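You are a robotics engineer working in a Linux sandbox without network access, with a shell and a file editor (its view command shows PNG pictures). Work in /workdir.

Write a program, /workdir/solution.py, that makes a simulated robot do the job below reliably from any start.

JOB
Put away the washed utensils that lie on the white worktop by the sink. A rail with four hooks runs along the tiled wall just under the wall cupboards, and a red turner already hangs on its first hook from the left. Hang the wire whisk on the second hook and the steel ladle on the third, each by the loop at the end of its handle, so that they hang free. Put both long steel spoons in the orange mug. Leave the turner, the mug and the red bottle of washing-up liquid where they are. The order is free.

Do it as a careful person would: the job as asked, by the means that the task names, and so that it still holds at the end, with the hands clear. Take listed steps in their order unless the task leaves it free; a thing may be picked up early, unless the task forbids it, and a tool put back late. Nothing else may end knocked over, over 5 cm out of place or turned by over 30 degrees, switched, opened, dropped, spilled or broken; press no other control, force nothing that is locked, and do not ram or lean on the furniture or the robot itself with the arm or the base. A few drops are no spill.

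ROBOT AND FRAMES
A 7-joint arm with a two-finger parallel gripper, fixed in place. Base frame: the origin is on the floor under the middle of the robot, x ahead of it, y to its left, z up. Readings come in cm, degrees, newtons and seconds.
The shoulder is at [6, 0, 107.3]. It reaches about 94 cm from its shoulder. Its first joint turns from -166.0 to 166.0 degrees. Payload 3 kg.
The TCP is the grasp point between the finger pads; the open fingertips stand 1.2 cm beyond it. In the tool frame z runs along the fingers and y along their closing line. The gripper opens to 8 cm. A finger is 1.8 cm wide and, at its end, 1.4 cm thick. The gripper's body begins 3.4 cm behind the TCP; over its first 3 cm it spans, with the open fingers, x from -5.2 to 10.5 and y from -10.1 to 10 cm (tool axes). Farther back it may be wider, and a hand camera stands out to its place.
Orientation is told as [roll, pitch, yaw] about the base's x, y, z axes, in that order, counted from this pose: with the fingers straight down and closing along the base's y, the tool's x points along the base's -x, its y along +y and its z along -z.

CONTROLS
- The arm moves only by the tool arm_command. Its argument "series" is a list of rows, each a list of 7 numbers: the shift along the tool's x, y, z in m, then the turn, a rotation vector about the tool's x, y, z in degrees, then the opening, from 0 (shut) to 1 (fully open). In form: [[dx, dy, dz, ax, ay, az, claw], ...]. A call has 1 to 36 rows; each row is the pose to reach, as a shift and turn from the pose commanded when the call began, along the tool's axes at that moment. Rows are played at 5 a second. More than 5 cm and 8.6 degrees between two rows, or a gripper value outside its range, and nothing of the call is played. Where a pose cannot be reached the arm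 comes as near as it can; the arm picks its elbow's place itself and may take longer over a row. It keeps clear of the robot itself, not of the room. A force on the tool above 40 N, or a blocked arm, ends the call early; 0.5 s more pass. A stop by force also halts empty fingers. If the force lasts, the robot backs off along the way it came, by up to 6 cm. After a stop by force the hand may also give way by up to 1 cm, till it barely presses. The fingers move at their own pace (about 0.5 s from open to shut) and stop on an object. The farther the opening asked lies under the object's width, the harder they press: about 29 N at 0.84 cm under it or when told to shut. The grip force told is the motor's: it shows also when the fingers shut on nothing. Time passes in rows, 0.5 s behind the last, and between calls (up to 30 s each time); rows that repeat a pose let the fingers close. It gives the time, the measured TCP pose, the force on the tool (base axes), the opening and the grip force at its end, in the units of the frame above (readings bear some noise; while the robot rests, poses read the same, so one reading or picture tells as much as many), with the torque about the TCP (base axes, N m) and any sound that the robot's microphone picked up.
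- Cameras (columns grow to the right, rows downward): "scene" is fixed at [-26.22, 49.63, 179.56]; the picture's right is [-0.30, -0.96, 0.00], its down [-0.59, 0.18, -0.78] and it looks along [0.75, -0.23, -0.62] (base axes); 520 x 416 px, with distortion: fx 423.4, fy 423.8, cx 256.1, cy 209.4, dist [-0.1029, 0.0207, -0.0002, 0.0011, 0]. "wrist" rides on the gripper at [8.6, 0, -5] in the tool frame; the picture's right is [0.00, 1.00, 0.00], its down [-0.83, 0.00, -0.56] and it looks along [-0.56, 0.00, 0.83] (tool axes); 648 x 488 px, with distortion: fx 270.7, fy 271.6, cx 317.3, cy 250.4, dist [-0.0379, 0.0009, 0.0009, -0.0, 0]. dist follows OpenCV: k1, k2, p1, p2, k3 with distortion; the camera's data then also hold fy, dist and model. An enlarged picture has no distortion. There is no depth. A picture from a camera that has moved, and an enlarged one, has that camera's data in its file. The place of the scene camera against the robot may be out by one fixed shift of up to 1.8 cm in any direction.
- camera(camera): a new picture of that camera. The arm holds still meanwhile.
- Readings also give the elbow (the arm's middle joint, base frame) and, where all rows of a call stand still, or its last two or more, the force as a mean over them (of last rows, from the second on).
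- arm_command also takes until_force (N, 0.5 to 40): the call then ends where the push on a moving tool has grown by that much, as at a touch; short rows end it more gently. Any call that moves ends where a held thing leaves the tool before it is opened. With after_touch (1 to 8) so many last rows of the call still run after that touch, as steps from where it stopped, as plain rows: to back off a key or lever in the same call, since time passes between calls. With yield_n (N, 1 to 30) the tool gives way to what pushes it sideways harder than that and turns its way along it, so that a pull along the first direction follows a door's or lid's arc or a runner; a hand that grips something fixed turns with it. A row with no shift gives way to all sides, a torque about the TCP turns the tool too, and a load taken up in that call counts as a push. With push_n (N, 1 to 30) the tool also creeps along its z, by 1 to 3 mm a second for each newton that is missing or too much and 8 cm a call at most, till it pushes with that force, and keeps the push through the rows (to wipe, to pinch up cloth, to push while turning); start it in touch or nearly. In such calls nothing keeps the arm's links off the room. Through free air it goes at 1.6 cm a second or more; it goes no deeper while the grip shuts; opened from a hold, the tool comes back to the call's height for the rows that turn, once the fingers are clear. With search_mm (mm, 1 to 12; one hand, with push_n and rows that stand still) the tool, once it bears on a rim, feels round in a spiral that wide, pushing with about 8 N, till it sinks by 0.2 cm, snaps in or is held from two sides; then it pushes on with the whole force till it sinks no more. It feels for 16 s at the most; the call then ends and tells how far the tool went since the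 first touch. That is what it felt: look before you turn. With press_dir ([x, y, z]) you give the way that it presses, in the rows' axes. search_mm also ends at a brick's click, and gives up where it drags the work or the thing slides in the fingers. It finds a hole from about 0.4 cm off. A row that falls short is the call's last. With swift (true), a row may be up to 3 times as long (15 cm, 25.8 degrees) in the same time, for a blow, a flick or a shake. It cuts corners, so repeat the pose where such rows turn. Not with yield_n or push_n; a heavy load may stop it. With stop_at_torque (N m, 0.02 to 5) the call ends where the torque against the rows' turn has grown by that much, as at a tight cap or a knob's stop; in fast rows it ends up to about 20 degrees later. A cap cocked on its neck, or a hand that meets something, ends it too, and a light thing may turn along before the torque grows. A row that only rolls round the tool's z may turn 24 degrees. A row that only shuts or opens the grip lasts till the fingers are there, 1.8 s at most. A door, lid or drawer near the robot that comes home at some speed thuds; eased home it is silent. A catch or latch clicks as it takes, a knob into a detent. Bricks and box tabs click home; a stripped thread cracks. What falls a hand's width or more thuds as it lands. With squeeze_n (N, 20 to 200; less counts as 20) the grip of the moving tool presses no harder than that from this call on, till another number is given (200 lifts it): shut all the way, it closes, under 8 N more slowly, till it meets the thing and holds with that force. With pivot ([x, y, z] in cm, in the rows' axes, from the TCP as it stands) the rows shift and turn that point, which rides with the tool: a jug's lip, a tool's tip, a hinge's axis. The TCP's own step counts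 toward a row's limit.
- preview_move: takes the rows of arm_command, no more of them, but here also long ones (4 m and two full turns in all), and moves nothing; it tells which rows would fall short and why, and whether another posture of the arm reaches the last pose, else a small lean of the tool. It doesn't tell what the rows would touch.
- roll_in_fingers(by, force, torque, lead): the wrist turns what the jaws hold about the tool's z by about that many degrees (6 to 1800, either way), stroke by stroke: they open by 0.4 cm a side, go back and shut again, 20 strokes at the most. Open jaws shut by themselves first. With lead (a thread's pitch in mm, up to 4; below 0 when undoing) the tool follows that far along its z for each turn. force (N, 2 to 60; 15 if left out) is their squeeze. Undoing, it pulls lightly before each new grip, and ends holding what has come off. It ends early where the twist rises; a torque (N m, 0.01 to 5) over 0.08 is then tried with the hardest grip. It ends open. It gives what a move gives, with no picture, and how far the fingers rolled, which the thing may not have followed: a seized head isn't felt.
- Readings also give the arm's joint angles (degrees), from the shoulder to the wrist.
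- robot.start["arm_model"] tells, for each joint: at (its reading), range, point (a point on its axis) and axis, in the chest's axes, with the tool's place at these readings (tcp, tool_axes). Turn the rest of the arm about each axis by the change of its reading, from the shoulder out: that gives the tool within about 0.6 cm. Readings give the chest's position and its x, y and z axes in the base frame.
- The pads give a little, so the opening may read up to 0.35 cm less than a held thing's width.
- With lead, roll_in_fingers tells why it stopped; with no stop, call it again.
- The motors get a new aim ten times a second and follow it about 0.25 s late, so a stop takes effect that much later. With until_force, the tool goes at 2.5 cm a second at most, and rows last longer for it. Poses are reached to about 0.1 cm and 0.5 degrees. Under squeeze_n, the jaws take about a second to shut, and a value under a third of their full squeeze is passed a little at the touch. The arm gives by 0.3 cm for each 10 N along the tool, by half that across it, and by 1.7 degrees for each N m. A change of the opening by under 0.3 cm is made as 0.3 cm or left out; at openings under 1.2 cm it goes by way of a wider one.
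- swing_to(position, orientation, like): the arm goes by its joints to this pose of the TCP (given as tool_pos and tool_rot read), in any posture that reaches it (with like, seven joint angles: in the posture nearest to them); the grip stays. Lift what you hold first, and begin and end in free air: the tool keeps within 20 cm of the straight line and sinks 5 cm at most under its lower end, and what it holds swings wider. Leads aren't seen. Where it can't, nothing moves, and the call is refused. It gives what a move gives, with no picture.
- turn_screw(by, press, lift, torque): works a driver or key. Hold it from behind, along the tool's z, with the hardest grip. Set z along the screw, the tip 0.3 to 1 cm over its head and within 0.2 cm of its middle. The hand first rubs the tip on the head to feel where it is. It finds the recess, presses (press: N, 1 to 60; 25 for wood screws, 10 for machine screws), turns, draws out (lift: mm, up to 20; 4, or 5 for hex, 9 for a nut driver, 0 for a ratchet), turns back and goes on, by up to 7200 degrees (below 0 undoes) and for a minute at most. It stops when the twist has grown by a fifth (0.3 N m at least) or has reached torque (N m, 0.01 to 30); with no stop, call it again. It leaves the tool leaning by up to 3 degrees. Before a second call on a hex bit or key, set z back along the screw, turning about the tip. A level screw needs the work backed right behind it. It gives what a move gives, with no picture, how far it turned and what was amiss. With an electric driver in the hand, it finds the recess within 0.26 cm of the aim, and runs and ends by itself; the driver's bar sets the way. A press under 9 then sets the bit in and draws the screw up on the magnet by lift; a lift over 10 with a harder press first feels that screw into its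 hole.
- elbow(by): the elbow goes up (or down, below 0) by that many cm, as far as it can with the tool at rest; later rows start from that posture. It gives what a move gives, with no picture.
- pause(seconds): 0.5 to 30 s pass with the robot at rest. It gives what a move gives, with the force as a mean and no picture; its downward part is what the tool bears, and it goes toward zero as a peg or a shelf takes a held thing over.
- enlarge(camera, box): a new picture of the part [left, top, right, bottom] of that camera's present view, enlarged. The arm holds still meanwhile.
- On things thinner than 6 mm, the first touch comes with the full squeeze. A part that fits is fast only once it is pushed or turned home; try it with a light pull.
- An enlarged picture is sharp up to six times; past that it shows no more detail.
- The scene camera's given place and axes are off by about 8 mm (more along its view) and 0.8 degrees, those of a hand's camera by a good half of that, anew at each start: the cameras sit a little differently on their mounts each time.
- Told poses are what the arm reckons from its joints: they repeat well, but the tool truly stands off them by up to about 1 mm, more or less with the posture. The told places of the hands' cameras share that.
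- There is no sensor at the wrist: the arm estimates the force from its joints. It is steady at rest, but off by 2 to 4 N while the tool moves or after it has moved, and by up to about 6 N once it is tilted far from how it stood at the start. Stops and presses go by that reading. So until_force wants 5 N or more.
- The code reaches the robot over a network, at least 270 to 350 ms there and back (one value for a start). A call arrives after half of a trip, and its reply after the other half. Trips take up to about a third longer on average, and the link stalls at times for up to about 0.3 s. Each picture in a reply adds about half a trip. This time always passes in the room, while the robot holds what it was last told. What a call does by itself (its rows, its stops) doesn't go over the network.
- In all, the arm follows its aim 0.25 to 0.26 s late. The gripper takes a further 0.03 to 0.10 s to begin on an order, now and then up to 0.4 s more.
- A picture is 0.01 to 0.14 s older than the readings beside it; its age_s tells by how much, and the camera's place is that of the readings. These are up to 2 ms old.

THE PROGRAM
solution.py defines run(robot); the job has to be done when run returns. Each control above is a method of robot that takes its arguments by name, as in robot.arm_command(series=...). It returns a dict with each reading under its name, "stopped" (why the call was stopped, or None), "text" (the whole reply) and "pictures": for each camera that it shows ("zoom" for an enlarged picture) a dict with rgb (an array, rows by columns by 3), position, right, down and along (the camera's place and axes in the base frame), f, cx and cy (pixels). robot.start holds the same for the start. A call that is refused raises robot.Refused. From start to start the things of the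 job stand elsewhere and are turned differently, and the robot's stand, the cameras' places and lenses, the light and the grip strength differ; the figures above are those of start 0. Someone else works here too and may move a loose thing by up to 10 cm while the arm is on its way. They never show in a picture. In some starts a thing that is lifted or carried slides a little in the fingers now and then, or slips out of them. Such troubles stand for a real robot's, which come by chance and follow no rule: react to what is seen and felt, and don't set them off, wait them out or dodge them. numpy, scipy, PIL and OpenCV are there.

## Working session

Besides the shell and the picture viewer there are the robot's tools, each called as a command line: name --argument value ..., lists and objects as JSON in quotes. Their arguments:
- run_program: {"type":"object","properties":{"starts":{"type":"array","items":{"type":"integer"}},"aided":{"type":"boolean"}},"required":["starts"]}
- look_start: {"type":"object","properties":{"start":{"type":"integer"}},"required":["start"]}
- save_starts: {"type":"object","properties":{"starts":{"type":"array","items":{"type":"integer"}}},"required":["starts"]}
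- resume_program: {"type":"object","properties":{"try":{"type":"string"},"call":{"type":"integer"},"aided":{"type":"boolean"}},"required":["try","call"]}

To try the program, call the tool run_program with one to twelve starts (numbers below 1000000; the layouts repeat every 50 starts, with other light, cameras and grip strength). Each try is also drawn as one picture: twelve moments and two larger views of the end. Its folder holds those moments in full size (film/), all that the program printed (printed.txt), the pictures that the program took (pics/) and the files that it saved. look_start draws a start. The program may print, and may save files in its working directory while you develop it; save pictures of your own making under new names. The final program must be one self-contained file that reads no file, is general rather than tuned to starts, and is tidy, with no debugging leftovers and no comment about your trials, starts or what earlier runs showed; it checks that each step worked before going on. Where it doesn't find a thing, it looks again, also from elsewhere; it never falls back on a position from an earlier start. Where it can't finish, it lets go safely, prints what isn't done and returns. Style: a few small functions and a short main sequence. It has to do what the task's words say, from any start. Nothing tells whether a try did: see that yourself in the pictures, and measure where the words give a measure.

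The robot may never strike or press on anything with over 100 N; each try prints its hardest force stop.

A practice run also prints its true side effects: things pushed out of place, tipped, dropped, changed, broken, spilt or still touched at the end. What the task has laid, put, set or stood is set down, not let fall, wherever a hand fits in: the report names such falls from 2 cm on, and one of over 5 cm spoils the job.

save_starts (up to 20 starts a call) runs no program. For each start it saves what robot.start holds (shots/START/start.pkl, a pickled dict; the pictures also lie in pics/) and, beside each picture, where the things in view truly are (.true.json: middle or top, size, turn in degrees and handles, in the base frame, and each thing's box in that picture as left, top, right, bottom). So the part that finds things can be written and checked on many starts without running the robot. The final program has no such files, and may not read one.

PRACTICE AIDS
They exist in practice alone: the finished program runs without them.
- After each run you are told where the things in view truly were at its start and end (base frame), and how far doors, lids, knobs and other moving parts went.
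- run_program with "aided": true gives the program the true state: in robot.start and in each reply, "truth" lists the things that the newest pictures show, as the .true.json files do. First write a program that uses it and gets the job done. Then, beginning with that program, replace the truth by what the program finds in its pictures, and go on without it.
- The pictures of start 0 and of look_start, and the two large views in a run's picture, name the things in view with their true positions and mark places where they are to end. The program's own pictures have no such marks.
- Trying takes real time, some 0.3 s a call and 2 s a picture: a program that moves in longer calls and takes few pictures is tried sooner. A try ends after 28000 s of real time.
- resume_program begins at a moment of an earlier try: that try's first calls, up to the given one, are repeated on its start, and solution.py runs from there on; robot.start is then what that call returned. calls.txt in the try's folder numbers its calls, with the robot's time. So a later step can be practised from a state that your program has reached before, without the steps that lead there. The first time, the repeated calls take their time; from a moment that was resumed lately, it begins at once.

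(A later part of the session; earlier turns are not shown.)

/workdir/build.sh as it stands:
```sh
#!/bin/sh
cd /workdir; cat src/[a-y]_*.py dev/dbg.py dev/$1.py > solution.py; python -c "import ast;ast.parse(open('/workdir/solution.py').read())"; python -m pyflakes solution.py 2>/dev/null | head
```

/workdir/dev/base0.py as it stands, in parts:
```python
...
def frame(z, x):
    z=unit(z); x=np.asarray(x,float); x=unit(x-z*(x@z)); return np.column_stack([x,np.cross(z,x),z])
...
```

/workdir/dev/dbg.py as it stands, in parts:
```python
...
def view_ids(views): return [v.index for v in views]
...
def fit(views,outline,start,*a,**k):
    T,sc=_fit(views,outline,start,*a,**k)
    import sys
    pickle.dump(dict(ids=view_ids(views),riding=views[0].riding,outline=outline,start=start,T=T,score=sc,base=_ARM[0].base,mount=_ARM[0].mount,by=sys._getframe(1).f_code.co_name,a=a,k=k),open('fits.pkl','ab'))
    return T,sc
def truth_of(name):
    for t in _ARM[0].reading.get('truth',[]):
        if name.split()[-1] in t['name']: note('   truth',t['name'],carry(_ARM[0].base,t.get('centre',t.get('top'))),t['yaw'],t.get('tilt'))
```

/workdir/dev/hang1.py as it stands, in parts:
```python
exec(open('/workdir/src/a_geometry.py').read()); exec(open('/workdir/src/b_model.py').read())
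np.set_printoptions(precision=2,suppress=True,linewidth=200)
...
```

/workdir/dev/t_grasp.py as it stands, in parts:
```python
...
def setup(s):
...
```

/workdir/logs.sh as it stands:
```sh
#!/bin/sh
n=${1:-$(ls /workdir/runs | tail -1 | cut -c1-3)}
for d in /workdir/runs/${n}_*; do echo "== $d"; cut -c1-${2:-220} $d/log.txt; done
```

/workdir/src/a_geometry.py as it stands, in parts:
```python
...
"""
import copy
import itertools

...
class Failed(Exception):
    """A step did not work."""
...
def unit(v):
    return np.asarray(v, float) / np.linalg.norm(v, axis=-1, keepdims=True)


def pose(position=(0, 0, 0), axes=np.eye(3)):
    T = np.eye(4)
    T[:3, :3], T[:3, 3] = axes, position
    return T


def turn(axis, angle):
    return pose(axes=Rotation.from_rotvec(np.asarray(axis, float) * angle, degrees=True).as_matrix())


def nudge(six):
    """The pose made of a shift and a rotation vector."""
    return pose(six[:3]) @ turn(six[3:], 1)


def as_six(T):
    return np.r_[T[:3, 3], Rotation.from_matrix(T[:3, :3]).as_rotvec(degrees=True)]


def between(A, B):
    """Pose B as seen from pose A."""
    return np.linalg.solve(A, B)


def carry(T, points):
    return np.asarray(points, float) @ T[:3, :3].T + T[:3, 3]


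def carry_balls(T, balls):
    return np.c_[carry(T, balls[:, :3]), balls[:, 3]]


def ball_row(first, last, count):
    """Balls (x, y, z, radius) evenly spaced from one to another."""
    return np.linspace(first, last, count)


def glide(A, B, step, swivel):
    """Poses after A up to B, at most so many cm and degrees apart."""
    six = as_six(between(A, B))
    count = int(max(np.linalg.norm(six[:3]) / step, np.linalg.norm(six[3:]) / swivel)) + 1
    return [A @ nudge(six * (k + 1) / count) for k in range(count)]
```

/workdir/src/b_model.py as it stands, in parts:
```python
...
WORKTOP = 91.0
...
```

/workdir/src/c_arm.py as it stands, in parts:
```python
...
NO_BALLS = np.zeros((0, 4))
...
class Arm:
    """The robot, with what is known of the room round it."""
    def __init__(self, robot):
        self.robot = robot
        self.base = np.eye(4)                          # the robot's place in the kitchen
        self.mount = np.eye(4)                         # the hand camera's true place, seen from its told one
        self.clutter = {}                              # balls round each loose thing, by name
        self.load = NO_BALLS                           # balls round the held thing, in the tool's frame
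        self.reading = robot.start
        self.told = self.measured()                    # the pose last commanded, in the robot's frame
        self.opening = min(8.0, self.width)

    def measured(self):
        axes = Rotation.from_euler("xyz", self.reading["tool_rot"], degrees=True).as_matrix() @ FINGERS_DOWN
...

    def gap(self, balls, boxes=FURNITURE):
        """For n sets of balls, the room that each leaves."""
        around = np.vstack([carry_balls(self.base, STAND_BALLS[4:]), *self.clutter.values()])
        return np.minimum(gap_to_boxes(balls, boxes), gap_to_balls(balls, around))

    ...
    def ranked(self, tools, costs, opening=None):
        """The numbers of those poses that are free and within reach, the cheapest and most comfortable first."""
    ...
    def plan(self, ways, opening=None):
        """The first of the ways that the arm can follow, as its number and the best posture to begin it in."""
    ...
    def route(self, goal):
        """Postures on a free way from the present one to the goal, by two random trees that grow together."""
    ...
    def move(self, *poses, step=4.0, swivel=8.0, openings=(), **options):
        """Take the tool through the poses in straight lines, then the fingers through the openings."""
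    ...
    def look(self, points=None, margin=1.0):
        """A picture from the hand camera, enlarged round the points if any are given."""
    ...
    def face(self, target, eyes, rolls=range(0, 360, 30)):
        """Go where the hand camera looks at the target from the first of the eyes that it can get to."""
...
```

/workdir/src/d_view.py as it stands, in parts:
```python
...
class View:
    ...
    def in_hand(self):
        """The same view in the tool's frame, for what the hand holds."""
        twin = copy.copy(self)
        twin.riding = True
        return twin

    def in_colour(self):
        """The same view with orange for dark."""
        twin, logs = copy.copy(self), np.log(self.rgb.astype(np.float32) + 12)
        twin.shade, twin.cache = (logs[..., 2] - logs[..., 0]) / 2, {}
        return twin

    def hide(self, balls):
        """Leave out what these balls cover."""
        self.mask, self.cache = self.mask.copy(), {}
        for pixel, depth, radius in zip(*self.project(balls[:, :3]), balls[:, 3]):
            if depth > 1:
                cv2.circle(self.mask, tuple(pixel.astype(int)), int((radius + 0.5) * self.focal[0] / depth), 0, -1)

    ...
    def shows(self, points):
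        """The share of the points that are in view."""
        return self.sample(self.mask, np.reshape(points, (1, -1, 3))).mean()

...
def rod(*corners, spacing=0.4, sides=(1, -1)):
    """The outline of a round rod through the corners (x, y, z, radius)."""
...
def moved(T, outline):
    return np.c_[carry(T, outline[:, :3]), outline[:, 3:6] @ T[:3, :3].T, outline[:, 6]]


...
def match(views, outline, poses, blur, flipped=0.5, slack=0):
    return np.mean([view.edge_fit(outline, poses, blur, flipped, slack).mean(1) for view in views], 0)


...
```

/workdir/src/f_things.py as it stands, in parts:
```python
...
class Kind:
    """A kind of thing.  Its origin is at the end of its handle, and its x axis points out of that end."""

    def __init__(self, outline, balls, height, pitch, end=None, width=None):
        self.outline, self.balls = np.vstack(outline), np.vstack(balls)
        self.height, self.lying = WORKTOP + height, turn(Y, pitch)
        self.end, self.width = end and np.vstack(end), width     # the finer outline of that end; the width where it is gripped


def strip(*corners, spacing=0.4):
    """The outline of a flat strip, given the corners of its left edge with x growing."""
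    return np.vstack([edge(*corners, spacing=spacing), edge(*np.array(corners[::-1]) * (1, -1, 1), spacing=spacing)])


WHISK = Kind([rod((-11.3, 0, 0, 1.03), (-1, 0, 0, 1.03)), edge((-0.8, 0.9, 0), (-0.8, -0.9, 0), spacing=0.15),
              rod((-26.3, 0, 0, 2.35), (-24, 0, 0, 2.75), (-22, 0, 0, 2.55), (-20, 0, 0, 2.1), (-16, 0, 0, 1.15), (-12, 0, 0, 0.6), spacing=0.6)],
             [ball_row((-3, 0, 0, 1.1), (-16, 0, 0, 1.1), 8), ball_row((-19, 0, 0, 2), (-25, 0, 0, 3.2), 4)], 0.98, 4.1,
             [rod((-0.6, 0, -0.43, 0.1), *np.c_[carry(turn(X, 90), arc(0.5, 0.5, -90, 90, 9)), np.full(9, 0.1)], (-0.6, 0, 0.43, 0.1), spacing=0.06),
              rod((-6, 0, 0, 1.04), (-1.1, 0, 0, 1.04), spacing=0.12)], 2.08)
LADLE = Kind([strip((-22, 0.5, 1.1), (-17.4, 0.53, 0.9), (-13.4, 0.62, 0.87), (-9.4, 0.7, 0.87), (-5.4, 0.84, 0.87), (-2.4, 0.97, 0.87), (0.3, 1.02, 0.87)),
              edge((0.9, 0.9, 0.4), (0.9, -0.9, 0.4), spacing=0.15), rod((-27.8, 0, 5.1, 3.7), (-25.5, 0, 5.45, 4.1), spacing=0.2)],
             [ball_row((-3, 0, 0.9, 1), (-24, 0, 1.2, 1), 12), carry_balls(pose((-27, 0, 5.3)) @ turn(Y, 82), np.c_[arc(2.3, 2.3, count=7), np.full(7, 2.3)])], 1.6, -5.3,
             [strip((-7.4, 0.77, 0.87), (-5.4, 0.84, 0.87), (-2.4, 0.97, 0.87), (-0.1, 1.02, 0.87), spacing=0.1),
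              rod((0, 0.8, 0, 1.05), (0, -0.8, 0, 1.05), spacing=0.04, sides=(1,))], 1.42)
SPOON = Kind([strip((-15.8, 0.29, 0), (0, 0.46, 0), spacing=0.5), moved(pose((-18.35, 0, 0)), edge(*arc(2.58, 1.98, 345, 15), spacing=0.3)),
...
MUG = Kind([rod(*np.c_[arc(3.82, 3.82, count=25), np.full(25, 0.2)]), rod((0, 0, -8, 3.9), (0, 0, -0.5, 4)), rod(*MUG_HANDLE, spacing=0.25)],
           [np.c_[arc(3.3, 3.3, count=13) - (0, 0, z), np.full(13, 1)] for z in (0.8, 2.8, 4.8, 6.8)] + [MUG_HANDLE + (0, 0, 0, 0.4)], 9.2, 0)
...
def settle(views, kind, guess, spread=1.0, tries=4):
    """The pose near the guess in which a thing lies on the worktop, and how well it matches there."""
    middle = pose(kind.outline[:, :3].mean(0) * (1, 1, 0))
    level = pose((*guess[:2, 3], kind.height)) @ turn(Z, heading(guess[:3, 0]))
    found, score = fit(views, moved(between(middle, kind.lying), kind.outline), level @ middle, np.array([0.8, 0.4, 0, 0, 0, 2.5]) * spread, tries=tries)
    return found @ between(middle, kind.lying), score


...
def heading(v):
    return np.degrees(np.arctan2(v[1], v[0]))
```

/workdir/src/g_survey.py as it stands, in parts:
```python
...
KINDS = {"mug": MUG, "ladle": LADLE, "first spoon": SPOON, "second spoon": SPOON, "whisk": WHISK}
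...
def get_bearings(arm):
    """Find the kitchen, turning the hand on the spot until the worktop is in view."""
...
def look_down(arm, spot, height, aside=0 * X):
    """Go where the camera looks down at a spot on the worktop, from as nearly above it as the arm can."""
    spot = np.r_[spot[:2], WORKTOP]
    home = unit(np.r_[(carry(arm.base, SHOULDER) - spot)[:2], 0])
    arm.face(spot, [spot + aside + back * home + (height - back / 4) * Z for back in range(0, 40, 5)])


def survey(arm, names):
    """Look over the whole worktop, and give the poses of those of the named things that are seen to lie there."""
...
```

View /workdir/v/a.png

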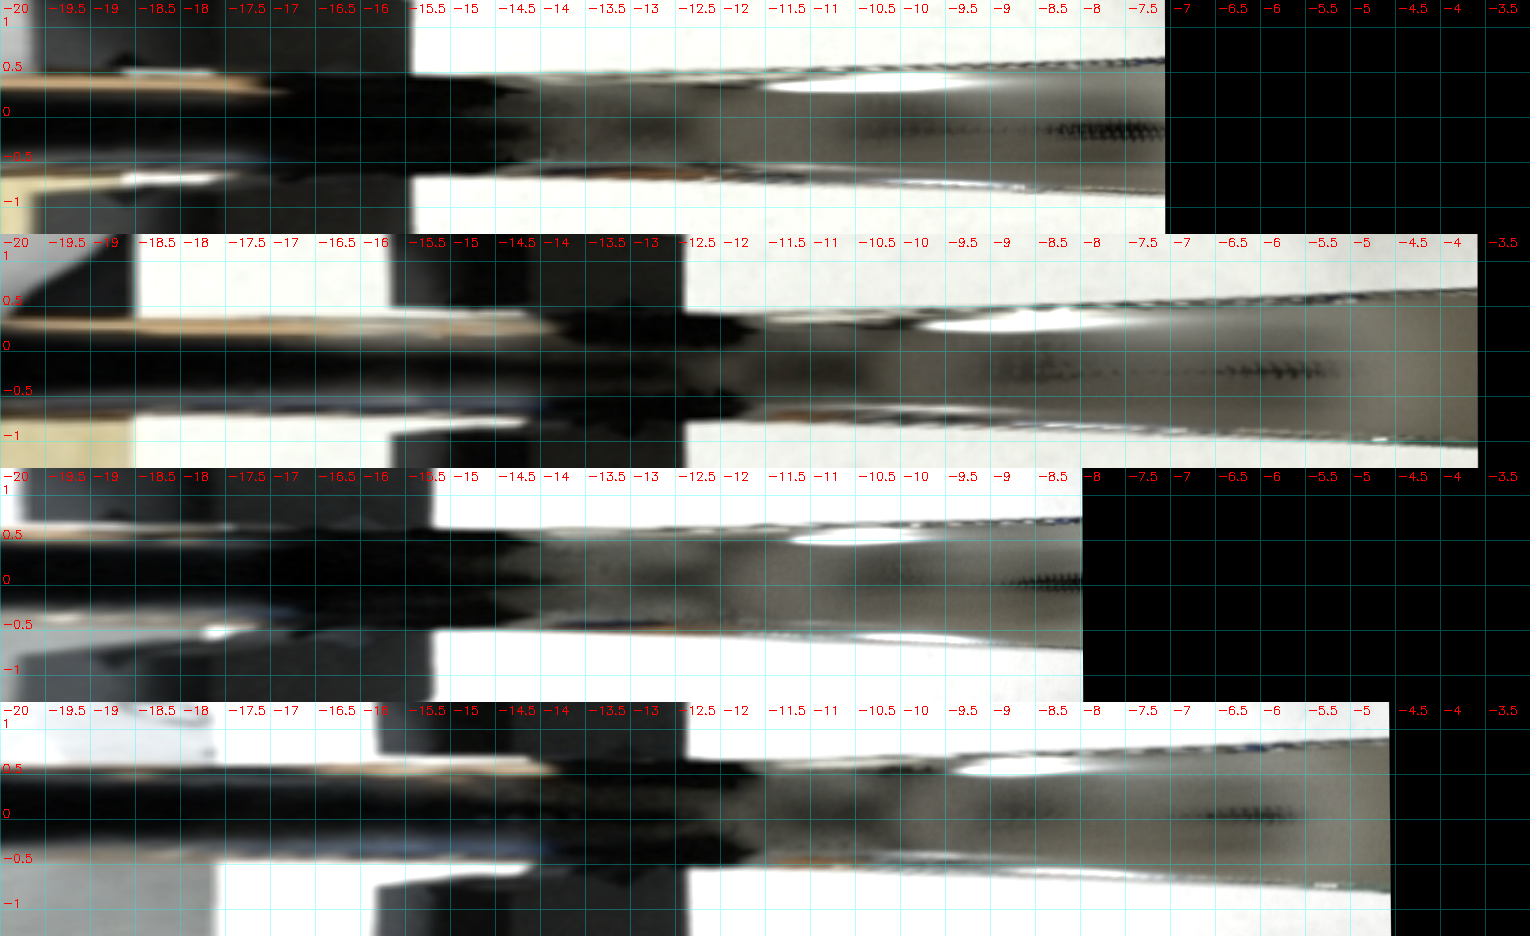

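```bash
cd /workdir && python - <<'EOF'
s=open('src/f_things.py').read()
s=s.replace('''[strip((-22, 0.5, 1.1), (-17.4, 0.53, 0.9), (-13.4, 0.62, 0.87), (-9.4, 0.7, 0.87), (-5.4, 0.84, 0.87), (-2.4, 0.97, 0.87), (0.3, 1.02, 0.87)),''',
'''[strip((-22, 0.5, 1.1), (-17.4, 0.53, 0.9), *LADLE_STRIP, (-5, 0.83, 0.87), (-2.4, 0.96, 0.87), (0.3, 1.02, 0.87)),''')
s=s.replace('''             [strip((-7.4, 0.77, 0.87), (-5.4, 0.84, 0.87), (-2.4, 0.97, 0.87), (-0.1, 1.02, 0.87), spacing=0.1),
              rod((0, 0.8, 0, 1.05), (0, -0.8, 0, 1.05), spacing=0.04, sides=(1,))], 1.42)''','''             [strip(*LADLE_STRIP, spacing=0.1)], 1.17)''')
s=s.replace("LADLE = Kind(","LADLE_STRIP = [(-15, 0.565, 0.87), (-13, 0.6, 0.87), (-11, 0.645, 0.87), (-9, 0.695, 0.87), (-8.3, 0.72, 0.87)]\nLADLE = Kind(")
s=s.replace("# the finer outline of that end; the width","# the outline of what shows in the hand; the width")
open('src/f_things.py','w').write(s)
EOF
cat > src/h_pick.py <<'EOF'


# ---------------------------------------------------------------- picking up and laying down

FINGERTIPS = np.array(list(itertools.product((-0.9, 0.9), (-1, 1), [1.2])))


def back(tool, distance):
    return tool @ pose(-distance * Z)


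def grip(along, slant, roll=0.0, height=0.0, swivel=0.0):
    """The tool's pose on a handle, so far from its end, with the camera on the end's side."""
    return pose((-along, 0, height)) @ turn(Z, swivel) @ turn(X, 180 + roll) @ turn(Y, slant)


def grips(kind, place):
    """Ways to take a thing that lies in this pose, with their costs.  The ladle must be held where it balances."""
    roll = roll_of(place)
    if kind is WHISK:
        return [(abs(along - 8) + abs(lean - roll - 5) / 5, grip(along, 20, lean - roll)) for along in (7, 8) for lean in (-14, -7, 0, 7, 14)]
    if kind is LADLE:
        return [(abs(along - 17) + abs(swivel) / 5 - slant / 5, grip(along, slant, np.clip(roll, -12, 12) - roll, 0.87, swivel))
                for along in (16, 17) for slant in (0, -6) for swivel in (-8, 0, 8)]
    return [(abs(along - 5) / 3 + abs(swivel) / 10 - slant / 10, grip(along, slant - 1.2, 0, 0, swivel))
            for along in (3, 4, 5, 6, 7) for slant in (0, -10) for swivel in (-15, 0, 15)]


def roll_of(place):
    """By how much a thing is rolled about its handle, from -90 to 90."""
    return np.degrees(np.arctan(place[2, 1] / place[2, 2]))


def on_top(tool, opening):
    """The pose, raised as far as the fingertips need to clear the worktop."""
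    lowest = carry(tool, FINGERTIPS * (1, opening / 2 + 1.3, 1))[:, 2].min()
    return pose(max(0, WORKTOP + 0.04 - lowest) * Z) @ tool


def plan_grip(arm, name, place):
    """The handiest grip on a thing, as a pose on the thing, and the posture from which to come down to it."""
    kind = KINDS[name]
    costs, tools = zip(*[(cost, on_top(place @ hold, kind.opening)) for cost, hold in grips(kind, place)])
    with arm.allowing(name):
        order = arm.ranked(tools, costs, kind.opening)
        number, joints = arm.plan([[back(tools[k], 12), tools[k]] for k in order], kind.opening)
    return between(place, tools[order[number]]), joints


def look_closely(arm, name, place, spread=1.0):
    """Where a thing lies now, as seen from here, after a guess."""
    kind = KINDS[name]
    view = arm.look(carry(place, kind.outline[:, :3]), 2 * spread)
    view = view.in_colour() if kind is MUG else view
    found, _ = settle([view], kind, place, spread)
    score = match([view], kind.outline, found[None], 1.1, slack=2)[0] / max(view.shows(carry(found, kind.outline[:, :3])), 0.25)
    note("close", name, score, as_six(between(place, found)), view.index)
    if score < 0.45:
        raise Failed(f"the {name} is no longer where it was seen")
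    arm.clutter[name] = carry_balls(found, kind.balls)
    return found


def find_loop(arm, place):
    """The whisk's pose with its loop in the x-z plane, from a look at the loop from each side."""
    views = []
    for side in (-1, 1):
        look_down(arm, place[:3, 3], 20, carry(place, (-3, side * 11, 0)) * (1, 1, 0) - place[:3, 3] * (1, 1, 0))
        place = look_closely(arm, "whisk", place)
        views.append(arm.look(carry(place, [(0.5, 0, 0), (-3, 0, 0)]), 1.5))
    place = fit(views, WHISK.end, place, (0.2, 0.15, 0.15, 20, 0.5, 1), 2, tries=2)[0]
    place, score = max((fit(views, WHISK.end, place @ turn(X, roll), (0.1, 0.05, 0.05, 10, 0.3, 0.5), 1.5, tries=1) for roll in range(0, 180, 36)),
                       key=lambda found: found[1])
    note("loop", score, place[:3, 3], roll_of(place), view_ids(views))
    if score < 0.3:
        raise Failed("the whisk's loop can't be made out")
    return place @ turn(X, 180 * (place[2, 2] < 0))


def check_grip(arm, name):
    if abs(arm.width - KINDS[name].width) > 0.4:
        raise Failed(f"the {name} is not between the fingers")


def see_held(arm, name, held, views=None):
    """The pose of the held thing in the tool's frame, after a guess."""
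    kind = KINDS[name]
    check_grip(arm, name)
    views = views or [arm.look(carry(arm.tool @ held, kind.end[:, :3]), 0.8)]
    pinch = pose(np.linalg.inv(held)[:3, 3])
    spread = (0.4 * (kind is not LADLE), 0.08, 0.05, 4 * (kind is WHISK), 3, 0.5)
    found, score = fit([view.in_hand() for view in views], moved(np.linalg.inv(pinch), kind.end), held @ pinch, spread, 1.5, flipped=0.8)
    note("held", name, score, as_six(between(held @ pinch, found)), arm.width, view_ids(views))
    if score < 0.3:
        raise Failed(f"the {name} has shifted in the fingers")
    found = found @ np.linalg.inv(pinch)
    arm.load = carry_balls(found, kind.balls[kind.balls[:, 0] < -5])
    return found


def close_on(arm, name, place):
    """Shut the fingers on a thing that lies on the worktop; gives its pose in the tool's frame."""
    kind, roll = KINDS[name], turn(X, roll_of(place))
    hold, joints = plan_grip(arm, name, place)
    arm.travel(joints)
    arm.opening = kind.opening
    for distance, spread in ((4, 1), (0, 0.4)):
        place = look_closely(arm, name, place, spread) @ roll
        tool = on_top(place @ hold, kind.opening)
        arm.move(back(tool, 4))
    arm.move(tool, step=0.7, until_force=10)
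    note("down", as_six(between(tool, arm.tool)), arm.reading["ft_force"], arm.reading["stopped"])
    if np.linalg.norm(between(tool, arm.tool)[:3, 3]) > 0.5:
        raise Failed(f"the fingers met something on their way to the {name}")
    arm.move(openings=(0, 0, 0))
    note("grip", arm.width, arm.reading["grip_force"])
    check_grip(arm, name)
    held = between(arm.tool, place)
    held = turn(Z, -heading(held[:3, 0])) @ held
    held[1, 3] = 0
    return held


def pick(arm, name, place):
    """Lift a thing off the worktop; gives its pose in the tool's frame."""
    if name == "whisk":
        place = find_loop(arm, place)
    held = close_on(arm, name, place)
    del arm.clutter[name]
    arm.move(pose(2 * Z) @ arm.aim, step=0.7)
    arm.move(pose(11 * Z) @ arm.aim, step=2)
    return see_held(arm, name, held)


def lay_down(arm, name, held, place):
    """Lay the held thing on the worktop in this pose and take the hand away."""
    kind = KINDS[name]
    tool = on_top(place @ np.linalg.inv(held), kind.opening)
    arm.travel(arm.plan([[pose(13 * Z) @ tool, tool]])[1])
    arm.move(pose(3 * Z) @ tool)
    arm.move(tool, step=0.5, until_force=8)
    arm.move(openings=[kind.opening] * 3)
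    arm.load = NO_BALLS
    arm.move(back(arm.aim, 12), openings=[8])
    arm.clutter[name] = carry_balls(place, kind.balls)
EOF
cat > src/i_hang.py <<'EOF'


# ---------------------------------------------------------------- hanging

SEAT = 142.3                                           # the height of a hook's wire at its lowest
HOOKS = {"whisk": 0, "ladle": -10, "nothing": -20}
HOOK_WIRE = np.array([(-1.4, 0, 1.9), (-1.4, 0, 0.6), (-1.2, 0, 0.2), (-0.75, 0, 0), (0.75, 0, 0), (1.2, 0, 0.2), (1.4, 0, 0.6), (1.4, 0, 4)])
HOOK_OUTLINE = rod(*np.c_[HOOK_WIRE, np.full(8, 0.19)], spacing=0.1)
HOOK_BALLS = {f"hook for {name}": np.c_[HOOK_WIRE + (0, y, SEAT), np.full(8, 0.3)] for name, y in HOOKS.items()}
HANGING = {"whisk": pose(-0.2 * Z) @ turn(Y, -90) @ turn(X, 90),
           "ladle": turn(Y, -90) @ turn(X, 90) @ turn(Y, -10) @ pose(-0.55 * X)}


def attitude(twist, rise, roll, swing=0):
    """A thing turned from lying with its end towards the wall.  At a roll of 90 the hand is on its right."""
    return turn(Z, twist) @ turn(Y, -rise) @ turn(X, roll) @ turn(Y, -swing)


def find_hook(arm, name):
    """The pose of a thing's hook, from a look at it from each side."""
    hook, views = pose((0, HOOKS[name], SEAT)), []
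    for side in (1, -1):
        arm.face(hook[:3, 3] + Z, [carry(hook, (-ahead, side * 13, -3)) for ahead in (14, 17, 21, 26)])
        views.append(arm.look(carry(hook, HOOK_WIRE), 2))
    found, score = fit(views, HOOK_OUTLINE, hook, (0.5, 0.5, 0.2, 0, 0, 0), 1.5, flipped=1)
    note("hook", name, score, found[:3, 3], view_ids(views))
    if score < 0.35:
        raise Failed(f"the hook for the {name} can't be made out")
    return found


def plan_hanging(arm, name, held, hook, way_in, entries, exits):
    """The best attitudes in which to bring a thing to its hook and to let go of it, and the posture to begin in.

    way_in gives the thing's poses for an entry attitude; entries and exits are lists of costs and attitudes."""
    tool = lambda T: hook @ T @ np.linalg.inv(held)
    with arm.allowing(f"hook for {name}"):
        ins = arm.ranked([tool(way_in(turned)[-3]) for _, turned in entries], np.array([cost for cost, _ in entries]))
        outs = arm.ranked([tool(pose(-0.4 * X) @ turned) for _, turned in exits], np.array([cost for cost, _ in exits]))
        pairs = [(entries[ins[i]][1], exits[outs[j]][1]) for i, j in sorted(np.ndindex(min(len(ins), 20), min(len(outs), 20)), key=sum)]
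        number, joints = arm.plan([*map(tool, way_in(entry)), tool(pose(-0.4 * X) @ leaving)] for entry, leaving in pairs)
    note("plan", name, number, [np.round(as_six(T)[3:]) for T in pairs[number]], joints)
    return (*pairs[number], joints)


def whisk_way(entry):
    """Under the hook, in front of it, over its tip and down round the tip."""
    return [pose(point) @ entry for point in ((-5, -1, -3), (-1.9, -0.5, -2.5), (-4, -1, -1), (-4, -1, 2.8), (-1.4, 0, 2.8), (-1.4, 0, 2.3), (-1.4, 0, 1))]


def thread_whisk(arm, held, hook):
    """Bring the whisk's loop over the hook's tip, try it with a tug, and swing the whisk down."""
    entries = [((rise / 15) ** 2 + (roll / 20) ** 2 + abs(twist + 30) / 60, attitude(twist, rise, 90 + roll))
               for twist in range(-60, 1, 15) for rise in (5, 10, 15, 20, 24) for roll in (0, 10, 18, 25, 32)]
    exits = [((90 - rise) / 15 + (twist / 30) ** 2 + (swing / 15) ** 2, attitude(twist, rise, 90, swing))
             for twist in range(-40, 1, 10) for rise in range(40, 81, 10) for swing in (-10, 0, 10, 20)]
    entry, leaving, joints = plan_hanging(arm, "whisk", held, hook, whisk_way, entries, exits)
    arm.travel(joints)
    tool = lambda T: hook @ T @ np.linalg.inv(held)
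    _, under, *around, over, _, threaded = whisk_way(entry)
    held = see_held(arm, "whisk", held)
    views = []
    for way in ([under], [*around, over]):
        arm.move(*map(tool, way), step=1.5)
        views.append(arm.look([*carry(hook, HOOK_WIRE[:4]), *carry(arm.tool @ held, WHISK.end[:, :3])], 0.3))
        views[-1].hide(carry_balls(arm.tool @ held, ball_row((-1.3, 0, 0, 0.6), (-8, 0, 0, 0.6), 12)))
    seen, score = fit(views, HOOK_OUTLINE, hook, (0.2, 0.2, 0.15, 0, 0, 0), 1.5, flipped=1)
    note("hook again", score, seen[:3, 3] - hook[:3, 3], view_ids(views))
    hook = seen
    for aside in ((0, 0), (0, 0.25), (0, -0.25), (0.25, 0), (-0.25, 0)):
        held = see_held(arm, "whisk", held)
        shift = pose(aside[0] * unit(entry[:3, 0] * (1, 1, 0)) + aside[1] * unit(np.cross(Z, entry[:3, 0])))
        arm.move(tool(shift @ over))
        arm.look(carry(hook, HOOK_WIRE[:2]), 1.5)
        arm.move(tool(shift @ threaded), step=0.15, until_force=7)
        note("lowered", aside, (arm.tool @ held)[:3, 3] - hook[:3, 3], arm.reading["ft_force"], arm.reading["stopped"])
        arm.look(carry(hook, HOOK_WIRE[:2]), 1.5)
        if not arm.reading["stopped"]:
            arm.move(tool(threaded @ pose(-1.2 * X)), step=0.1, until_force=6)
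            note("tug", (arm.tool @ held)[:3, 3] - hook[:3, 3], arm.reading["ft_force"], arm.reading["stopped"])
            if arm.reading["stopped"]:
                break
        arm.move(pose(1.6 * Z) @ arm.aim, step=0.5)
    else:
        raise Failed("the whisk's loop would not go over its hook")
    swing = [entry @ nudge(as_six(between(entry, leaving)) * share) for share in np.linspace(0, 1, 9)]
    bend = [(-1.4, 0, 1)] + [(-0.75 - 0.65 * np.cos(angle), 0, 0.65 - 0.65 * np.sin(angle)) for angle in np.radians(np.linspace(10, 75, 8))]
    arm.move(*[tool(pose(point) @ turned) for point, turned in zip(bend, swing)], step=0.3, swivel=4)
    note("swung", arm.reading["ft_force"])


def ladle_way(entry, aside=0.0):
    """From the front to above the hook, sideways till the handle leans on the wire, and down along it."""
    def leaning(x, z, press):
        place = pose((x + aside, 0, z)) @ entry @ pose(-0.75 * X)
        return pose((carry(np.linalg.inv(place), (-1, 0, 0.7))[2] - 0.56 + 0) / entry[1, 2] * Y + press * Y) @ place
    high = 2.7 + 2 * entry[2, 0]
    return [leaning(*step) for step in ((-5, high, -1.3), (-0.4, high, -1.3), (-0.4, high, 0.4), (0.2, 2.2, 0.4), (0, -1.2, 0.3))]


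def thread_ladle(arm, held, hook):
    """Lower the ladle's bent end over the hook till the hook bears it, and swing the ladle down."""
    entries = [((90 - rise) / 10 + (twist / 10) ** 2 + ((swing - 10) / 20) ** 2, attitude(twist, rise, 90, swing))
               for twist in (0, -6, -12) for rise in range(45, 81, 5) for swing in (0, 10, 20, 30)]
    exits = [((90 - rise) / 10 + (twist / 20) ** 2 + ((swing - 10) / 10) ** 2, attitude(twist, rise, 90, swing))
             for twist in (0, -10, -20) for rise in range(40, 81, 5) for swing in (5, 10, 15, 20)]
    entry, leaving, joints = plan_hanging(arm, "ladle", held, hook, ladle_way, entries, exits)
    arm.travel(joints)
    tool = lambda T: hook @ T @ np.linalg.inv(held)
    for aside in (0, -0.3, 0.3):
        held = see_held(arm, "ladle", held)
        front, *over, low = ladle_way(entry, aside)
        arm.move(*map(tool, (front, *over)), step=0.7)
        arm.move(tool(low), step=0.15, until_force=7)
        arch = carry(np.linalg.inv(hook) @ arm.tool @ held, 0.75 * X)
        note("lowered", aside, arch, arm.reading["ft_force"], arm.reading["stopped"], "expected", 0.19 + 1.02 * entry[0, 0])
        if arm.reading["stopped"] and arch[2] < 1.3 + entry[0, 0]:
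            break
        arm.move(*map(tool, (*over[::-1], front)), step=0.7)
    else:
        raise Failed("the ladle would not catch on its hook")
    held = see_held(arm, "ladle", held)
    arch = carry(np.linalg.inv(hook) @ arm.tool @ held, 0.75 * X) + 0.2 * Z
    arm.move(*[tool(pose(arch) @ T @ pose(-0.75 * X)) for T in [entry, *glide(entry, leaving, 1, 3)]], swivel=4)
    note("swung", arm.reading["ft_force"])


def hang(arm, name, held, hook):
    """Hang the held thing on its hook and take the hand away."""
    (thread_whisk if name == "whisk" else thread_ladle)(arm, held, hook)
    arm.move(openings=np.arange(arm.width + 0.3, 8, 0.35))
    arm.load, arm.opening = NO_BALLS, 8
    arm.move(back(arm.aim, 6), step=1)
    arm.clutter[name] = carry_balls(hook @ HANGING[name], KINDS[name].balls)
EOF
python - <<'EOF'
s=open('/workdir/src/f_things.py').read()
s=s.replace("end=None, width=None):","end=None, width=0.0):")
s=s.replace("\n\ndef strip(","        self.opening = width + 1.8\n\n\ndef strip(",1).replace("gripped\n\n        self.opening","gripped\n        self.opening")
open('/workdir/src/f_things.py','w').write(s)
s=open('/workdir/src/c_arm.py').read()
s=s.replace('''    def gap(self, balls''','''    @contextlib.contextmanager
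    def allowing(self, name):
        """For a while, let the hand come to the named thing."""
        balls = self.clutter.pop(name)
        try:
            yield
        finally:
            self.clutter[name] = balls

    def gap(self, balls''')
open('/workdir/src/c_arm.py','w').write(s)
s=open('/workdir/src/a_geometry.py').read()
s=s.replace("import copy\n","import contextlib\nimport copy\n")
open('/workdir/src/a_geometry.py','w').write(s)
EOF
sed -n 1,16p src/f_things.py
cat > dev/ex9.py <<'EOF'
def run(robot):
    import traceback
    arm=Arm(robot); get_bearings(arm); arm.clutter.update(HOOK_BALLS); places=survey(arm,KINDS)
    for name in ('whisk','ladle'):
      hook=find_hook(arm,name); truth_of('hook')
      for attempt in range(3):
        try:
            held=pick(arm,name,places[name])
        except Failed as e:
            note('FAILED',e); arm.move(openings=[KINDS[name].opening]*2); arm.load=NO_BALLS; arm.move(pose(10*Z)@arm.aim,openings=[8]); places.update(survey(arm,[name])); continue
        try: hang(arm,name,held,hook)
        except Failed: note(traceback.format_exc()); return
        arm.face(carry(hook,(0,0,-10)),[carry(hook,(-b,-8,-8)) for b in (26,30,35)]); arm.look(); arm.look(carry(hook,HOOK_WIRE),2); truth_of(name)
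        break
EOF
./build.sh ex9
cat > dev/t_hang.py <<'EOF'
from t_grasp import *
def note(*a): print('   ',*a)
import t_grasp,env
env.note=note
for s in (24,3,10):
    arm,P=setup(s); arm.clutter.update(HOOK_BALLS); print(s)
    class Stop(Exception): pass
    def travel(q): print('    route',len(arm.route(q))); raise Stop
    arm.travel=travel
    for name,f,g in (('whisk',thread_whisk,grip(8,20,-4)),('ladle',thread_ladle,grip(17,0,0,1.3))):
        held=np.linalg.inv(g); k=KINDS2[name] if 0 else env.KINDS[name] if not isinstance(env.KINDS[name],tuple) else {'whisk':WHISK,'ladle':LADLE}[name]
        arm.load=carry_balls(held,k.balls[k.balls[:,0]<-5]); arm.opening=0; hook=pose((0,HOOKS[name],SEAT)); t=time.time()
        try: f(arm,held,hook)
        except Stop: pass
        except Failed as e: print(e)
        print('    %.1fs'%(time.time()-t)); arm.clutter[name]=carry_balls(hook@HANGING[name],k.balls)
e=attitude(0,65,90,10)
for T in ladle_way(e): print(carry(T,[(.75,0,0),(0,0,.75),(-3,0,.75),(-1.2,0,-.75)]).tolist().__repr__()[:0],carry(T,[(.75,0,0),(0,0,.75),(-3,0,.75),(-1.2,0,-.75)]).ravel())
EOF
cd dev; python t_hang.py
```

```text
# ---------------------------------------------------------------- the things

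class Kind:
    """A kind of thing.  Its origin is at the end of its handle, and its x axis points out of that end."""

    def __init__(self, outline, balls, height, pitch, end=None, width=0.0):
        self.outline, self.balls = np.vstack(outline), np.vstack(balls)
        self.height, self.lying = WORKTOP + height, turn(Y, pitch)
        self.end, self.width = end and np.vstack(end), width     # the outline of what shows in the hand; the width where it is gripped
        self.opening = width + 1.8


def strip(*corners, spacing=0.4):
    """The outline of a flat strip, given the corners of its left edge with x growing."""
24
    plan whisk 1 [array([ 99., -41.,  -2.]), array([ 58., -69.,  16.])] [  44.53   87.79  112.91   80.33  -21.04   10.08 -171.98]
    route 4
    1.3s
    plan ladle 4 [array([ 95., -58.,  12.]), array([ 79., -65.,  14.])] [ 114.57   93.2  -115.28   76.21 -139.72  104.06 -188.46]
    route 2
    1.1s
3
    plan whisk 9 [array([ 93., -53., -12.]), array([ 59., -70.,  31.])] [-33.19  25.84  58.6   81.7  146.75  25.24  86.98]
    route 5
    7.5s
    plan ladle 0 [array([ 90., -66.,  37.]), array([ 77., -68.,  41.])] [-15.88  32.36   9.58  73.92 102.75  92.53 100.54]
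    route 4
    1.3s
10
    plan whisk 6 [array([112., -24.,   5.]), array([ 70., -59.,  31.])] [  41.05   79.68   97.09   70.45  -55.14  -16.38 -127.71]
    route 7
    19.8s
    plan ladle 0 [array([ 83., -62.,  48.]), array([ 83., -62.,  48.])] [ 56.36  24.68   8.68  81.62 102.64  70.41  89.44]
    route 7
    10.5s
 [-5.   -1.04  4.49 -5.37 -1.65  3.7  -6.62 -1.13  1.02 -5.76  0.04  2.86]
 [-0.4  -1.38  4.49 -0.77 -1.99  3.7  -2.02 -1.47  1.02 -1.16 -0.3   2.86]
 [-0.4   0.32  4.49 -0.77 -0.29  3.7  -2.02  0.23  1.02 -1.16  1.4   2.86]
 [ 0.2   0.64  2.2  -0.17  0.03  1.41 -1.42  0.55 -1.27 -0.56  1.72  0.58]
 [ 0.    1.1  -1.2  -0.37  0.49 -1.99 -1.62  1.01 -4.67 -0.76  2.17 -2.82]
```

run_program --starts '[4,6,16]' --aided true

```text
start 4: the program ran to its end; ended at 238 s after 99 calls; force stops 0; side effects: none; picture: runs/014_start4/film.png
truly, at the start (base frame, cm): long spoon middle [55.7, 14.8, 91.2], turned -134.0 degrees; mug middle [76.3, 4.7, 95.6], turned -150.0 degrees; whisk middle [37.5, 40.3, 93.7], turned -135.0 degrees; second utensil rail hook top [54.1, 75.3, 142.5], turned -45.0 degrees; ladle middle [45.3, 32.5, 95.4], turned -135.0 degrees; third utensil rail hook top [61.2, 68.2, 142.5], turned -45.0 degrees; long spoon middle [53.4, 20.2, 91.2], turned -135.0 degrees
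truly, at the end (base frame, cm): long spoon middle [55.7, 14.8, 91.2], turned -134.0 degrees; mug middle [76.3, 4.7, 95.6], turned -150.0 degrees; whisk middle [53.7, 74.1, 128.3], turned 109.0 degrees; second utensil rail hook top [54.1, 75.3, 142.5], turned -45.0 degrees; ladle middle [62.7, 67.3, 127.5], turned 117.0 degrees; third utensil rail hook top [61.2, 68.2, 142.5], turned -45.0 degrees; long spoon middle [53.4, 20.2, 91.2], turned -135.0 degrees; turner middle [46.9, 82.3, 126.6], turned -135.0 degrees; washing-up liquid middle [78.5, 46.0, 102.2], turned -45.0 degrees; waste dryer lid middle [84.0, 26.0, 113.8], turned to -0.0 degrees (shut 0.0, open 95.0); tap spout middle [33.4, 83.3, 118.2], turned to 0.0 degrees (shut 0.0, open 60.0)
truly, parts that move: tap spout turns from 0 (shut) to 60 (open) degrees: 0 at the start, 0 to 0 on the way, 0 at the end; food waste dryer start key slides from 0 (shut) to 2 (open) mm: -0 at the start, -0 to -0 on the way, -0 at the end; waste dryer lid turns from 0 (shut) to 95 (open) degrees: -0 at the start, -0 to -0 on the way, -0 at the end; food waste dryer stop key slides from 0 (shut) to 2 (open) mm: -0 at the start, -0 to -0 on the way, -0 at the end; purifier temperature dial turns from 0 (shut) to 120 (open) degrees: -0 at the start, -0 to -0 on the way, -0 at the end; purifier full cup key slides from 0 (shut) to 2 (open) mm: -0 at the start, -0 to -0 on the way, -0 at the end; hot water unlock key slides from 0 (shut) to 2 (open) mm: -0 at the start, -0 to -0 on the way, -0 at the end; tap lever turns from 0 (shut) to 40 (open) degrees: -0 at the start, -0 to -0 on the way, -0 at the end

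start 6: the program crashed; ended at 8 s after 5 calls; force stops 0; side effects: none; picture: runs/014_start6/film.png
truly, at the start (base frame, cm): long spoon middle [44.3, 1.6, 91.2], turned 163.0 degrees; mug middle [60.8, -17.2, 95.6], turned 142.0 degrees; whisk middle [30.4, 33.2, 93.7], turned -135.0 degrees; ladle middle [38.2, 25.5, 95.4], turned -135.0 degrees; third utensil rail hook top [54.1, 61.2, 142.5], turned -45.0 degrees; long spoon middle [55.8, 16.3, 91.2], turned -150.0 degrees
truly, at the end (base frame, cm): long spoon middle [44.3, 1.6, 91.2], turned 163.0 degrees; mug middle [60.8, -17.2, 95.6], turned 142.0 degrees; whisk middle [30.4, 33.2, 93.7], turned -135.0 degrees; second utensil rail hook top [47.0, 68.2, 142.5], turned -45.0 degrees; ladle middle [38.2, 25.5, 95.4], turned -135.0 degrees; third utensil rail hook top [54.1, 61.2, 142.5], turned -45.0 degrees; long spoon middle [55.8, 16.3, 91.2], turned -150.0 degrees
Traceback (most recent call last):
  File "solution.py", line 320, in swing
    self.reading = self.robot.swing_to(position=places[-1].tolist(), orientation=angles.tolist(), like=goal.tolist())
                   ~~~~~~~~~~~~~~~~~~~^^^^^^^^^^^^^^^^^^^^^^^^^^^^^^^^^^^^^^^^^^^^^^^^^^^^^^^^^^^^^^^^^^^^^^^^^^^^^^^
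Refused: it found no way there; nothing moved

During handling of the above exception, another exception occurred:

Traceback (most recent call last):
  File "solution.py", line 1037, in run
    arm=Arm(robot); get_bearings(arm); arm.clutter.update(HOOK_BALLS); places=survey(arm,KINDS)
                                                                              ~~~~~~^^^^^^^^^^^
  File "solution.py", line 705, in survey
    look_down(arm, station, 42, (max(-12, -52 - station[0]), 3, 0))
    ~~~~~~~~~^^^^^^^^^^^^^^^^^^^^^^^^^^^^^^^^^^^^^^^^^^^^^^^^^^^^^^
  File "solution.py", line 698, in look_down
    arm.face(spot, [spot + aside + back * home + (height - back / 4) * Z for back in range(0, 40, 5)])
    ~~~~~~~~^^^^^^^^^^^^^^^^^^^^^^^^^^^^^^^^^^^^^^^^^^^^^^^^^^^^^^^^^^^^^^^^^^^^^^^^^^^^^^^^^^^^^^^^^^
  File "solution.py", line 382, in face
    return self.travel(joints[np.argmin(self.strain(joints) + np.abs(joints - self.joints).mean(1) / 25)])
           ~~~~~~~~~~~^^^^^^^^^^^^^^^^^^^^^^^^^^^^^^^^^^^^^^^^^^^^^^^^^^^^^^^^^^^^^^^^^^^^^^^^^^^^^^^^^^^^
  File "solution.py", line 338, in travel
    self.swing(start, end)
    ~~~~~~~~~~^^^^^^^^^^^^
  File "solution.py", line 326, in swing
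    self.swing((start + goal) / 2, goal, depth + 1)
    ~~~~~~~~~~^^^^^^^^^^^^^^^^^^^^^^^^^^^^^^^^^^^^^
  File "solution.py", line 325, in swing
    self.swing(start, (start + goal) / 2, depth + 1)
    ~~~~~~~~~~^^^^^^^^^^^^^^^^^^^^^^^^^^^^^^^^^^^^^^
  File "solution.py", line 325, in swing
    self.swing(start, (start + goal) / 2, depth + 1)
    ~~~~~~~~~~^^^^^^^^^^^^^^^^^^^^^^^^^^^^^^^^^^^^^^
  File "solution.py", line 324, in swing
    raise Failed(f"the arm refused a way: {refusal}")
<run_path>.Failed: the arm refused a way: it found no way there; nothing moved

start 16: the program ran to its end; ended at 189 s after 80 calls; force stops 0; side effects: whisk is still touched; picture: runs/014_start16/film.png
truly, at the start (base frame, cm): long spoon middle [48.6, 14.8, 91.2], turned -134.0 degrees; mug middle [59.7, -8.7, 95.6], turned -113.0 degrees; whisk middle [30.4, 40.3, 93.7], turned -135.0 degrees; ladle middle [38.2, 32.5, 95.4], turned -135.0 degrees; long spoon middle [46.3, 20.2, 91.2], turned -135.0 degrees
truly, at the end (base frame, cm): long spoon middle [48.6, 14.8, 91.2], turned -134.0 degrees; mug middle [59.7, -8.7, 95.6], turned -113.0 degrees; whisk middle [31.2, 70.9, 141.3], turned -178.0 degrees; second utensil rail hook top [47.0, 75.3, 142.5], turned -45.0 degrees; ladle middle [38.2, 32.5, 95.4], turned -135.0 degrees; long spoon middle [46.3, 20.2, 91.2], turned -135.0 degrees; turner middle [39.8, 82.3, 126.6], turned -135.0 degrees; tap spout middle [26.3, 83.3, 118.2], turned to 0.0 degrees (shut 0.0, open 60.0)
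truly, parts that move: waste dryer lid turns from 0 (shut) to 95 (open) degrees: -0 at the start, -0 to -0 on the way, -0 at the end; food waste dryer start key slides from 0 (shut) to 2 (open) mm: -0 at the start, -0 to -0 on the way, -0 at the end; purifier temperature dial turns from 0 (shut) to 120 (open) degrees: -0 at the start, -0 to -0 on the way, -0 at the end; purifier half cup key slides from 0 (shut) to 2 (open) mm: -0 at the start, -0 to -0 on the way, -0 at the end; purifier full cup key slides from 0 (shut) to 2 (open) mm: -0 at the start, -0 to -0 on the way, -0 at the end; hot water unlock key slides from 0 (shut) to 2 (open) mm: -0 at the start, -0 to -0 on the way, -0 at the end; food waste dryer stop key slides from 0 (shut) to 2 (open) mm: -0 at the start, -0 to -0 on the way, -0 at the end; tap spout turns from 0 (shut) to 60 (open) degrees: 0 at the start, 0 to 0 on the way, 0 at the end
```

```bash
cd /workdir && ./logs.sh "" 200
```

```text
== /workdir/runs/014_start16
[71/109] hook whisk 0.64 [ -0.37   0.15 142.53] [5, 6]
[71/109]    truth second utensil rail hook [ -0.25   0.26 142.5 ] -45.00 None
[76/115] close whisk 0.84 [-0.17  0.24 -0.01 -0.03  0.    0.37] 7
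[82/122] close whisk 0.62 [ 0.03 -0.02  0.   -0.03  0.    0.49] 9
[82/125] loop 0.60 [-22.89 -12.44  92.14] 17.31 [8, 10]
[94/138] close whisk 0.84 [ -0.04  -0.24  -0.1  -17.22  -0.42  -1.2 ] 11
[97/141] close whisk 0.83 [ -0.07   0.08  -0.03 -17.34   0.07   0.43] 12
[101/145] down [-0.08 -0.   -0.04  0.    0.11  0.02] [-0.6, 0.5, 1.7] None
[103/147] grip 1.97 34.20
[106/155] held whisk 0.95 [ 0.01  0.11  0.05 -3.16 -0.26 -0.03] 1.97 [13]
[106/156] plan whisk 2 [array([107., -39.,  -4.]), array([ 53., -76.,  39.])] [ 12.12  19.05  57.37  93.55 140.5   45.21 108.61]
[120/177] held whisk 0.84 [ 0.26  0.13 -0.   -0.14  5.06 -0.74] 1.97 [14]
[126/187] hook again 0.27 [0.1  0.31 0.07] [15, 16]
[126/191] held whisk 0.74 [ 0.09 -0.09 -0.1  -0.31  2.72  1.25] 1.97 [17]
[134/199] lowered (0, 0) [-1.44 -0.03  1.05] [0.8, 1.4, 2.1] None
[138/205] tug [-2.37  0.64  0.7 ] [-0.6, 3.3, 0.1] None
[140/209] held whisk 0.84 [ 0.25  0.03 -0.04  0.31  2.32 -0.22] 1.97 [20]
[146/217] lowered (0, 0.25) [-1.24  0.27  1.03] [-0.8, 2.2, 1.2] None
[150/223] tug [-2.42  0.61  0.68] [-0.2, 2.3, 0.0] None
[152/227] held whisk 0.82 [-0.02  0.03  0.02 -0.49 -0.26 -0.17] 1.97 [23]
[158/237] lowered (0, -0.25) [-1.57 -0.21  1.04] [0.4, 2.7, 1.2] None
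[163/243] tug [-2.42  0.56  0.74] [0.5, 2.5, 0.2] None
[164/247] held whisk 0.85 [-0.01  0.02 -0.01 -0.31  0.19 -0.07] 1.97 [26]
[171/255] lowered (0.25, 0) [-1.19 -0.12  1.  ] [-0.4, 2.8, 0.8] None
[175/262] tug [-2.43  0.59  0.74] [0.3, 3.3, 1.8] None
[177/266] held whisk 0.85 [ 0.03 -0.    0.   -0.09  0.16 -0.03] 1.97 [29]
[183/274] lowered (-0.25, 0) [-1.6   0.15  1.01] [1.0, 3.1, -0.1] None
[187/280] tug [-2.4   0.62  0.72] [0.0, 1.9, 1.7] None
[189/282] Traceback (most recent call last):
  File "solution.py", line 1045, in run
    try: hang(arm,name,held,hook)
         ~~~~^^^^^^^^^^^^^^^^^^^^
  File "solution.py", line 993, in hang
    (thread_whisk if name == "whisk" else thread_ladle)(arm, held, hook)
    ~~~~~~~~~~~~~~~~~~~~~~~~~~~~~~~~~~~~~~~~~~~~~~~~~~~^^^^^^^^^^^^^^^^^
  File "solution.py", line 948, in thread_whisk
    raise Failed("the whisk's loop would not go over its hook")
<run_path>.Failed: the whisk's loop would not go over its hook

== /workdir/runs/014_start4
[68/108] hook whisk 0.70 [ -0.73  -0.01 142.39] [5, 6]
[68/108]    truth second utensil rail hook [ -0.53   0.2  142.5 ] -45.00 None
[68/108]    truth third utensil rail hook [ -0.52  -9.84 142.5 ] -45.00 None
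[75/116] close whisk 0.88 [-0.19  0.19 -0.01 -0.02  0.    0.22] 7
[80/123] close whisk 0.60 [ 0.04 -0.26  0.   -0.02  0.    0.25] 9
[80/127] loop 0.64 [-23.08 -12.65  92.29] 16.86 [8, 10]
[92/138] close whisk 0.87 [ -0.12  -0.3   -0.25 -16.79  -0.03  -0.87] 11
[94/141] close whisk 0.84 [  0.02  -0.     0.   -16.87   0.02   0.16] 12
[98/145] down [ 0.   -0.02 -0.02 -0.17  0.18 -0.12] [-1.0, -1.3, 1.4] None
[100/147] grip 1.98 33.20
[104/155] held whisk 1.01 [ 0.11  0.05 -0.05 -5.33  3.32 -0.31] 1.98 [13]
[104/155] plan whisk 0 [array([101., -38.,  -7.]), array([ 59., -70.,  31.])] [ 27.45  19.71  36.05  85.29 138.12  41.21 116.  ]
[118/177] held whisk 0.73 [-0.04  0.07 -0.12  1.7  -2.21  0.31] 1.98 [14]
[124/190] hook again 0.30 [ 0.05  0.26 -0.04] [15, 16]
[124/193] held whisk 0.77 [ 0.16  0.02 -0.1  -2.94  1.37 -0.13] 1.98 [17]
[132/200] lowered (0, 0) [-1.49 -0.11  1.93] [-2.4, -6.9, 2.0] stopped in row 11: the force on the tool changed by as much as was asked; the commanded pose now lies on the row's line, as far along as 
[134/206] held whisk 0.67 [-0.04  0.01 -0.05  3.21 -0.69  0.62] 1.96 [20]
[141/216] lowered (0, 0.25) [-1.13  0.25  0.85] [0.5, -3.9, 4.1] None
[143/219] tug [-1.14  0.2   0.83] [-1.0, -5.8, 1.6] stopped in row 2: the force on the tool changed by as much as was asked; the commanded pose now lies on the row's line, as far along as the tool got
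[150/231] swung [0.5, -2.9, 3.4]
[162/247]    truth whisk [ -1.67  -0.37 128.3 ] 109.00 94
[181/266] hook ladle 0.65 [ -0.73  -9.98 142.38] [25, 26]
[181/266]    truth second utensil rail hook [ -0.53   0.2  142.5 ] -45.00 None
[181/266]    truth third utensil rail hook [ -0.52  -9.84 142.5 ] -45.00 None
[191/276] close ladle 0.79 [-0.82  0.07  0.08  0.07  0.    0.7 ] 27
[193/279] close ladle 0.67 [-0.2  -0.26  0.02 -0.15  0.   -1.59] 28
[198/282] down [-0.   -0.03 -0.03  0.12 -0.1  -0.18] [1.4, -1.0, -0.7] None
[199/284] grip 1.12 33.10
[203/290] held ladle 1.37 [ 0.   -0.1  -0.04  0.   -0.27  0.02] 1.12 [29]
[203/291] plan ladle 0 [array([ 86., -70.,  33.]), array([ 68., -77.,  38.])] [ 32.03  30.71  13.19  75.83 104.43  81.22  96.57]
[215/309] held ladle 0.70 [ 0.    0.25  0.04 -0.    2.69 -0.22] 1.12 [30]
[224/322] lowered 0 [-0.09  0.9   0.01] [-3.1, -7.8, -0.3] stopped in row 20: the force on the tool changed by as much as was asked; the commanded pose now lies on the row's line, as far along as the 
[224/323] held ladle 0.75 [-0.   -0.07 -0.02 -0.    0.02  0.48] 1.12 [31]
[227/327] swung [-4.0, -5.7, -0.1]
[237/341]    truth ladle [ -0.09 -11.54 127.5 ] 117.00 95
== /workdir/runs/014_start6cut: /workdir/runs/014_start6/log.txt: No such file or directory
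```

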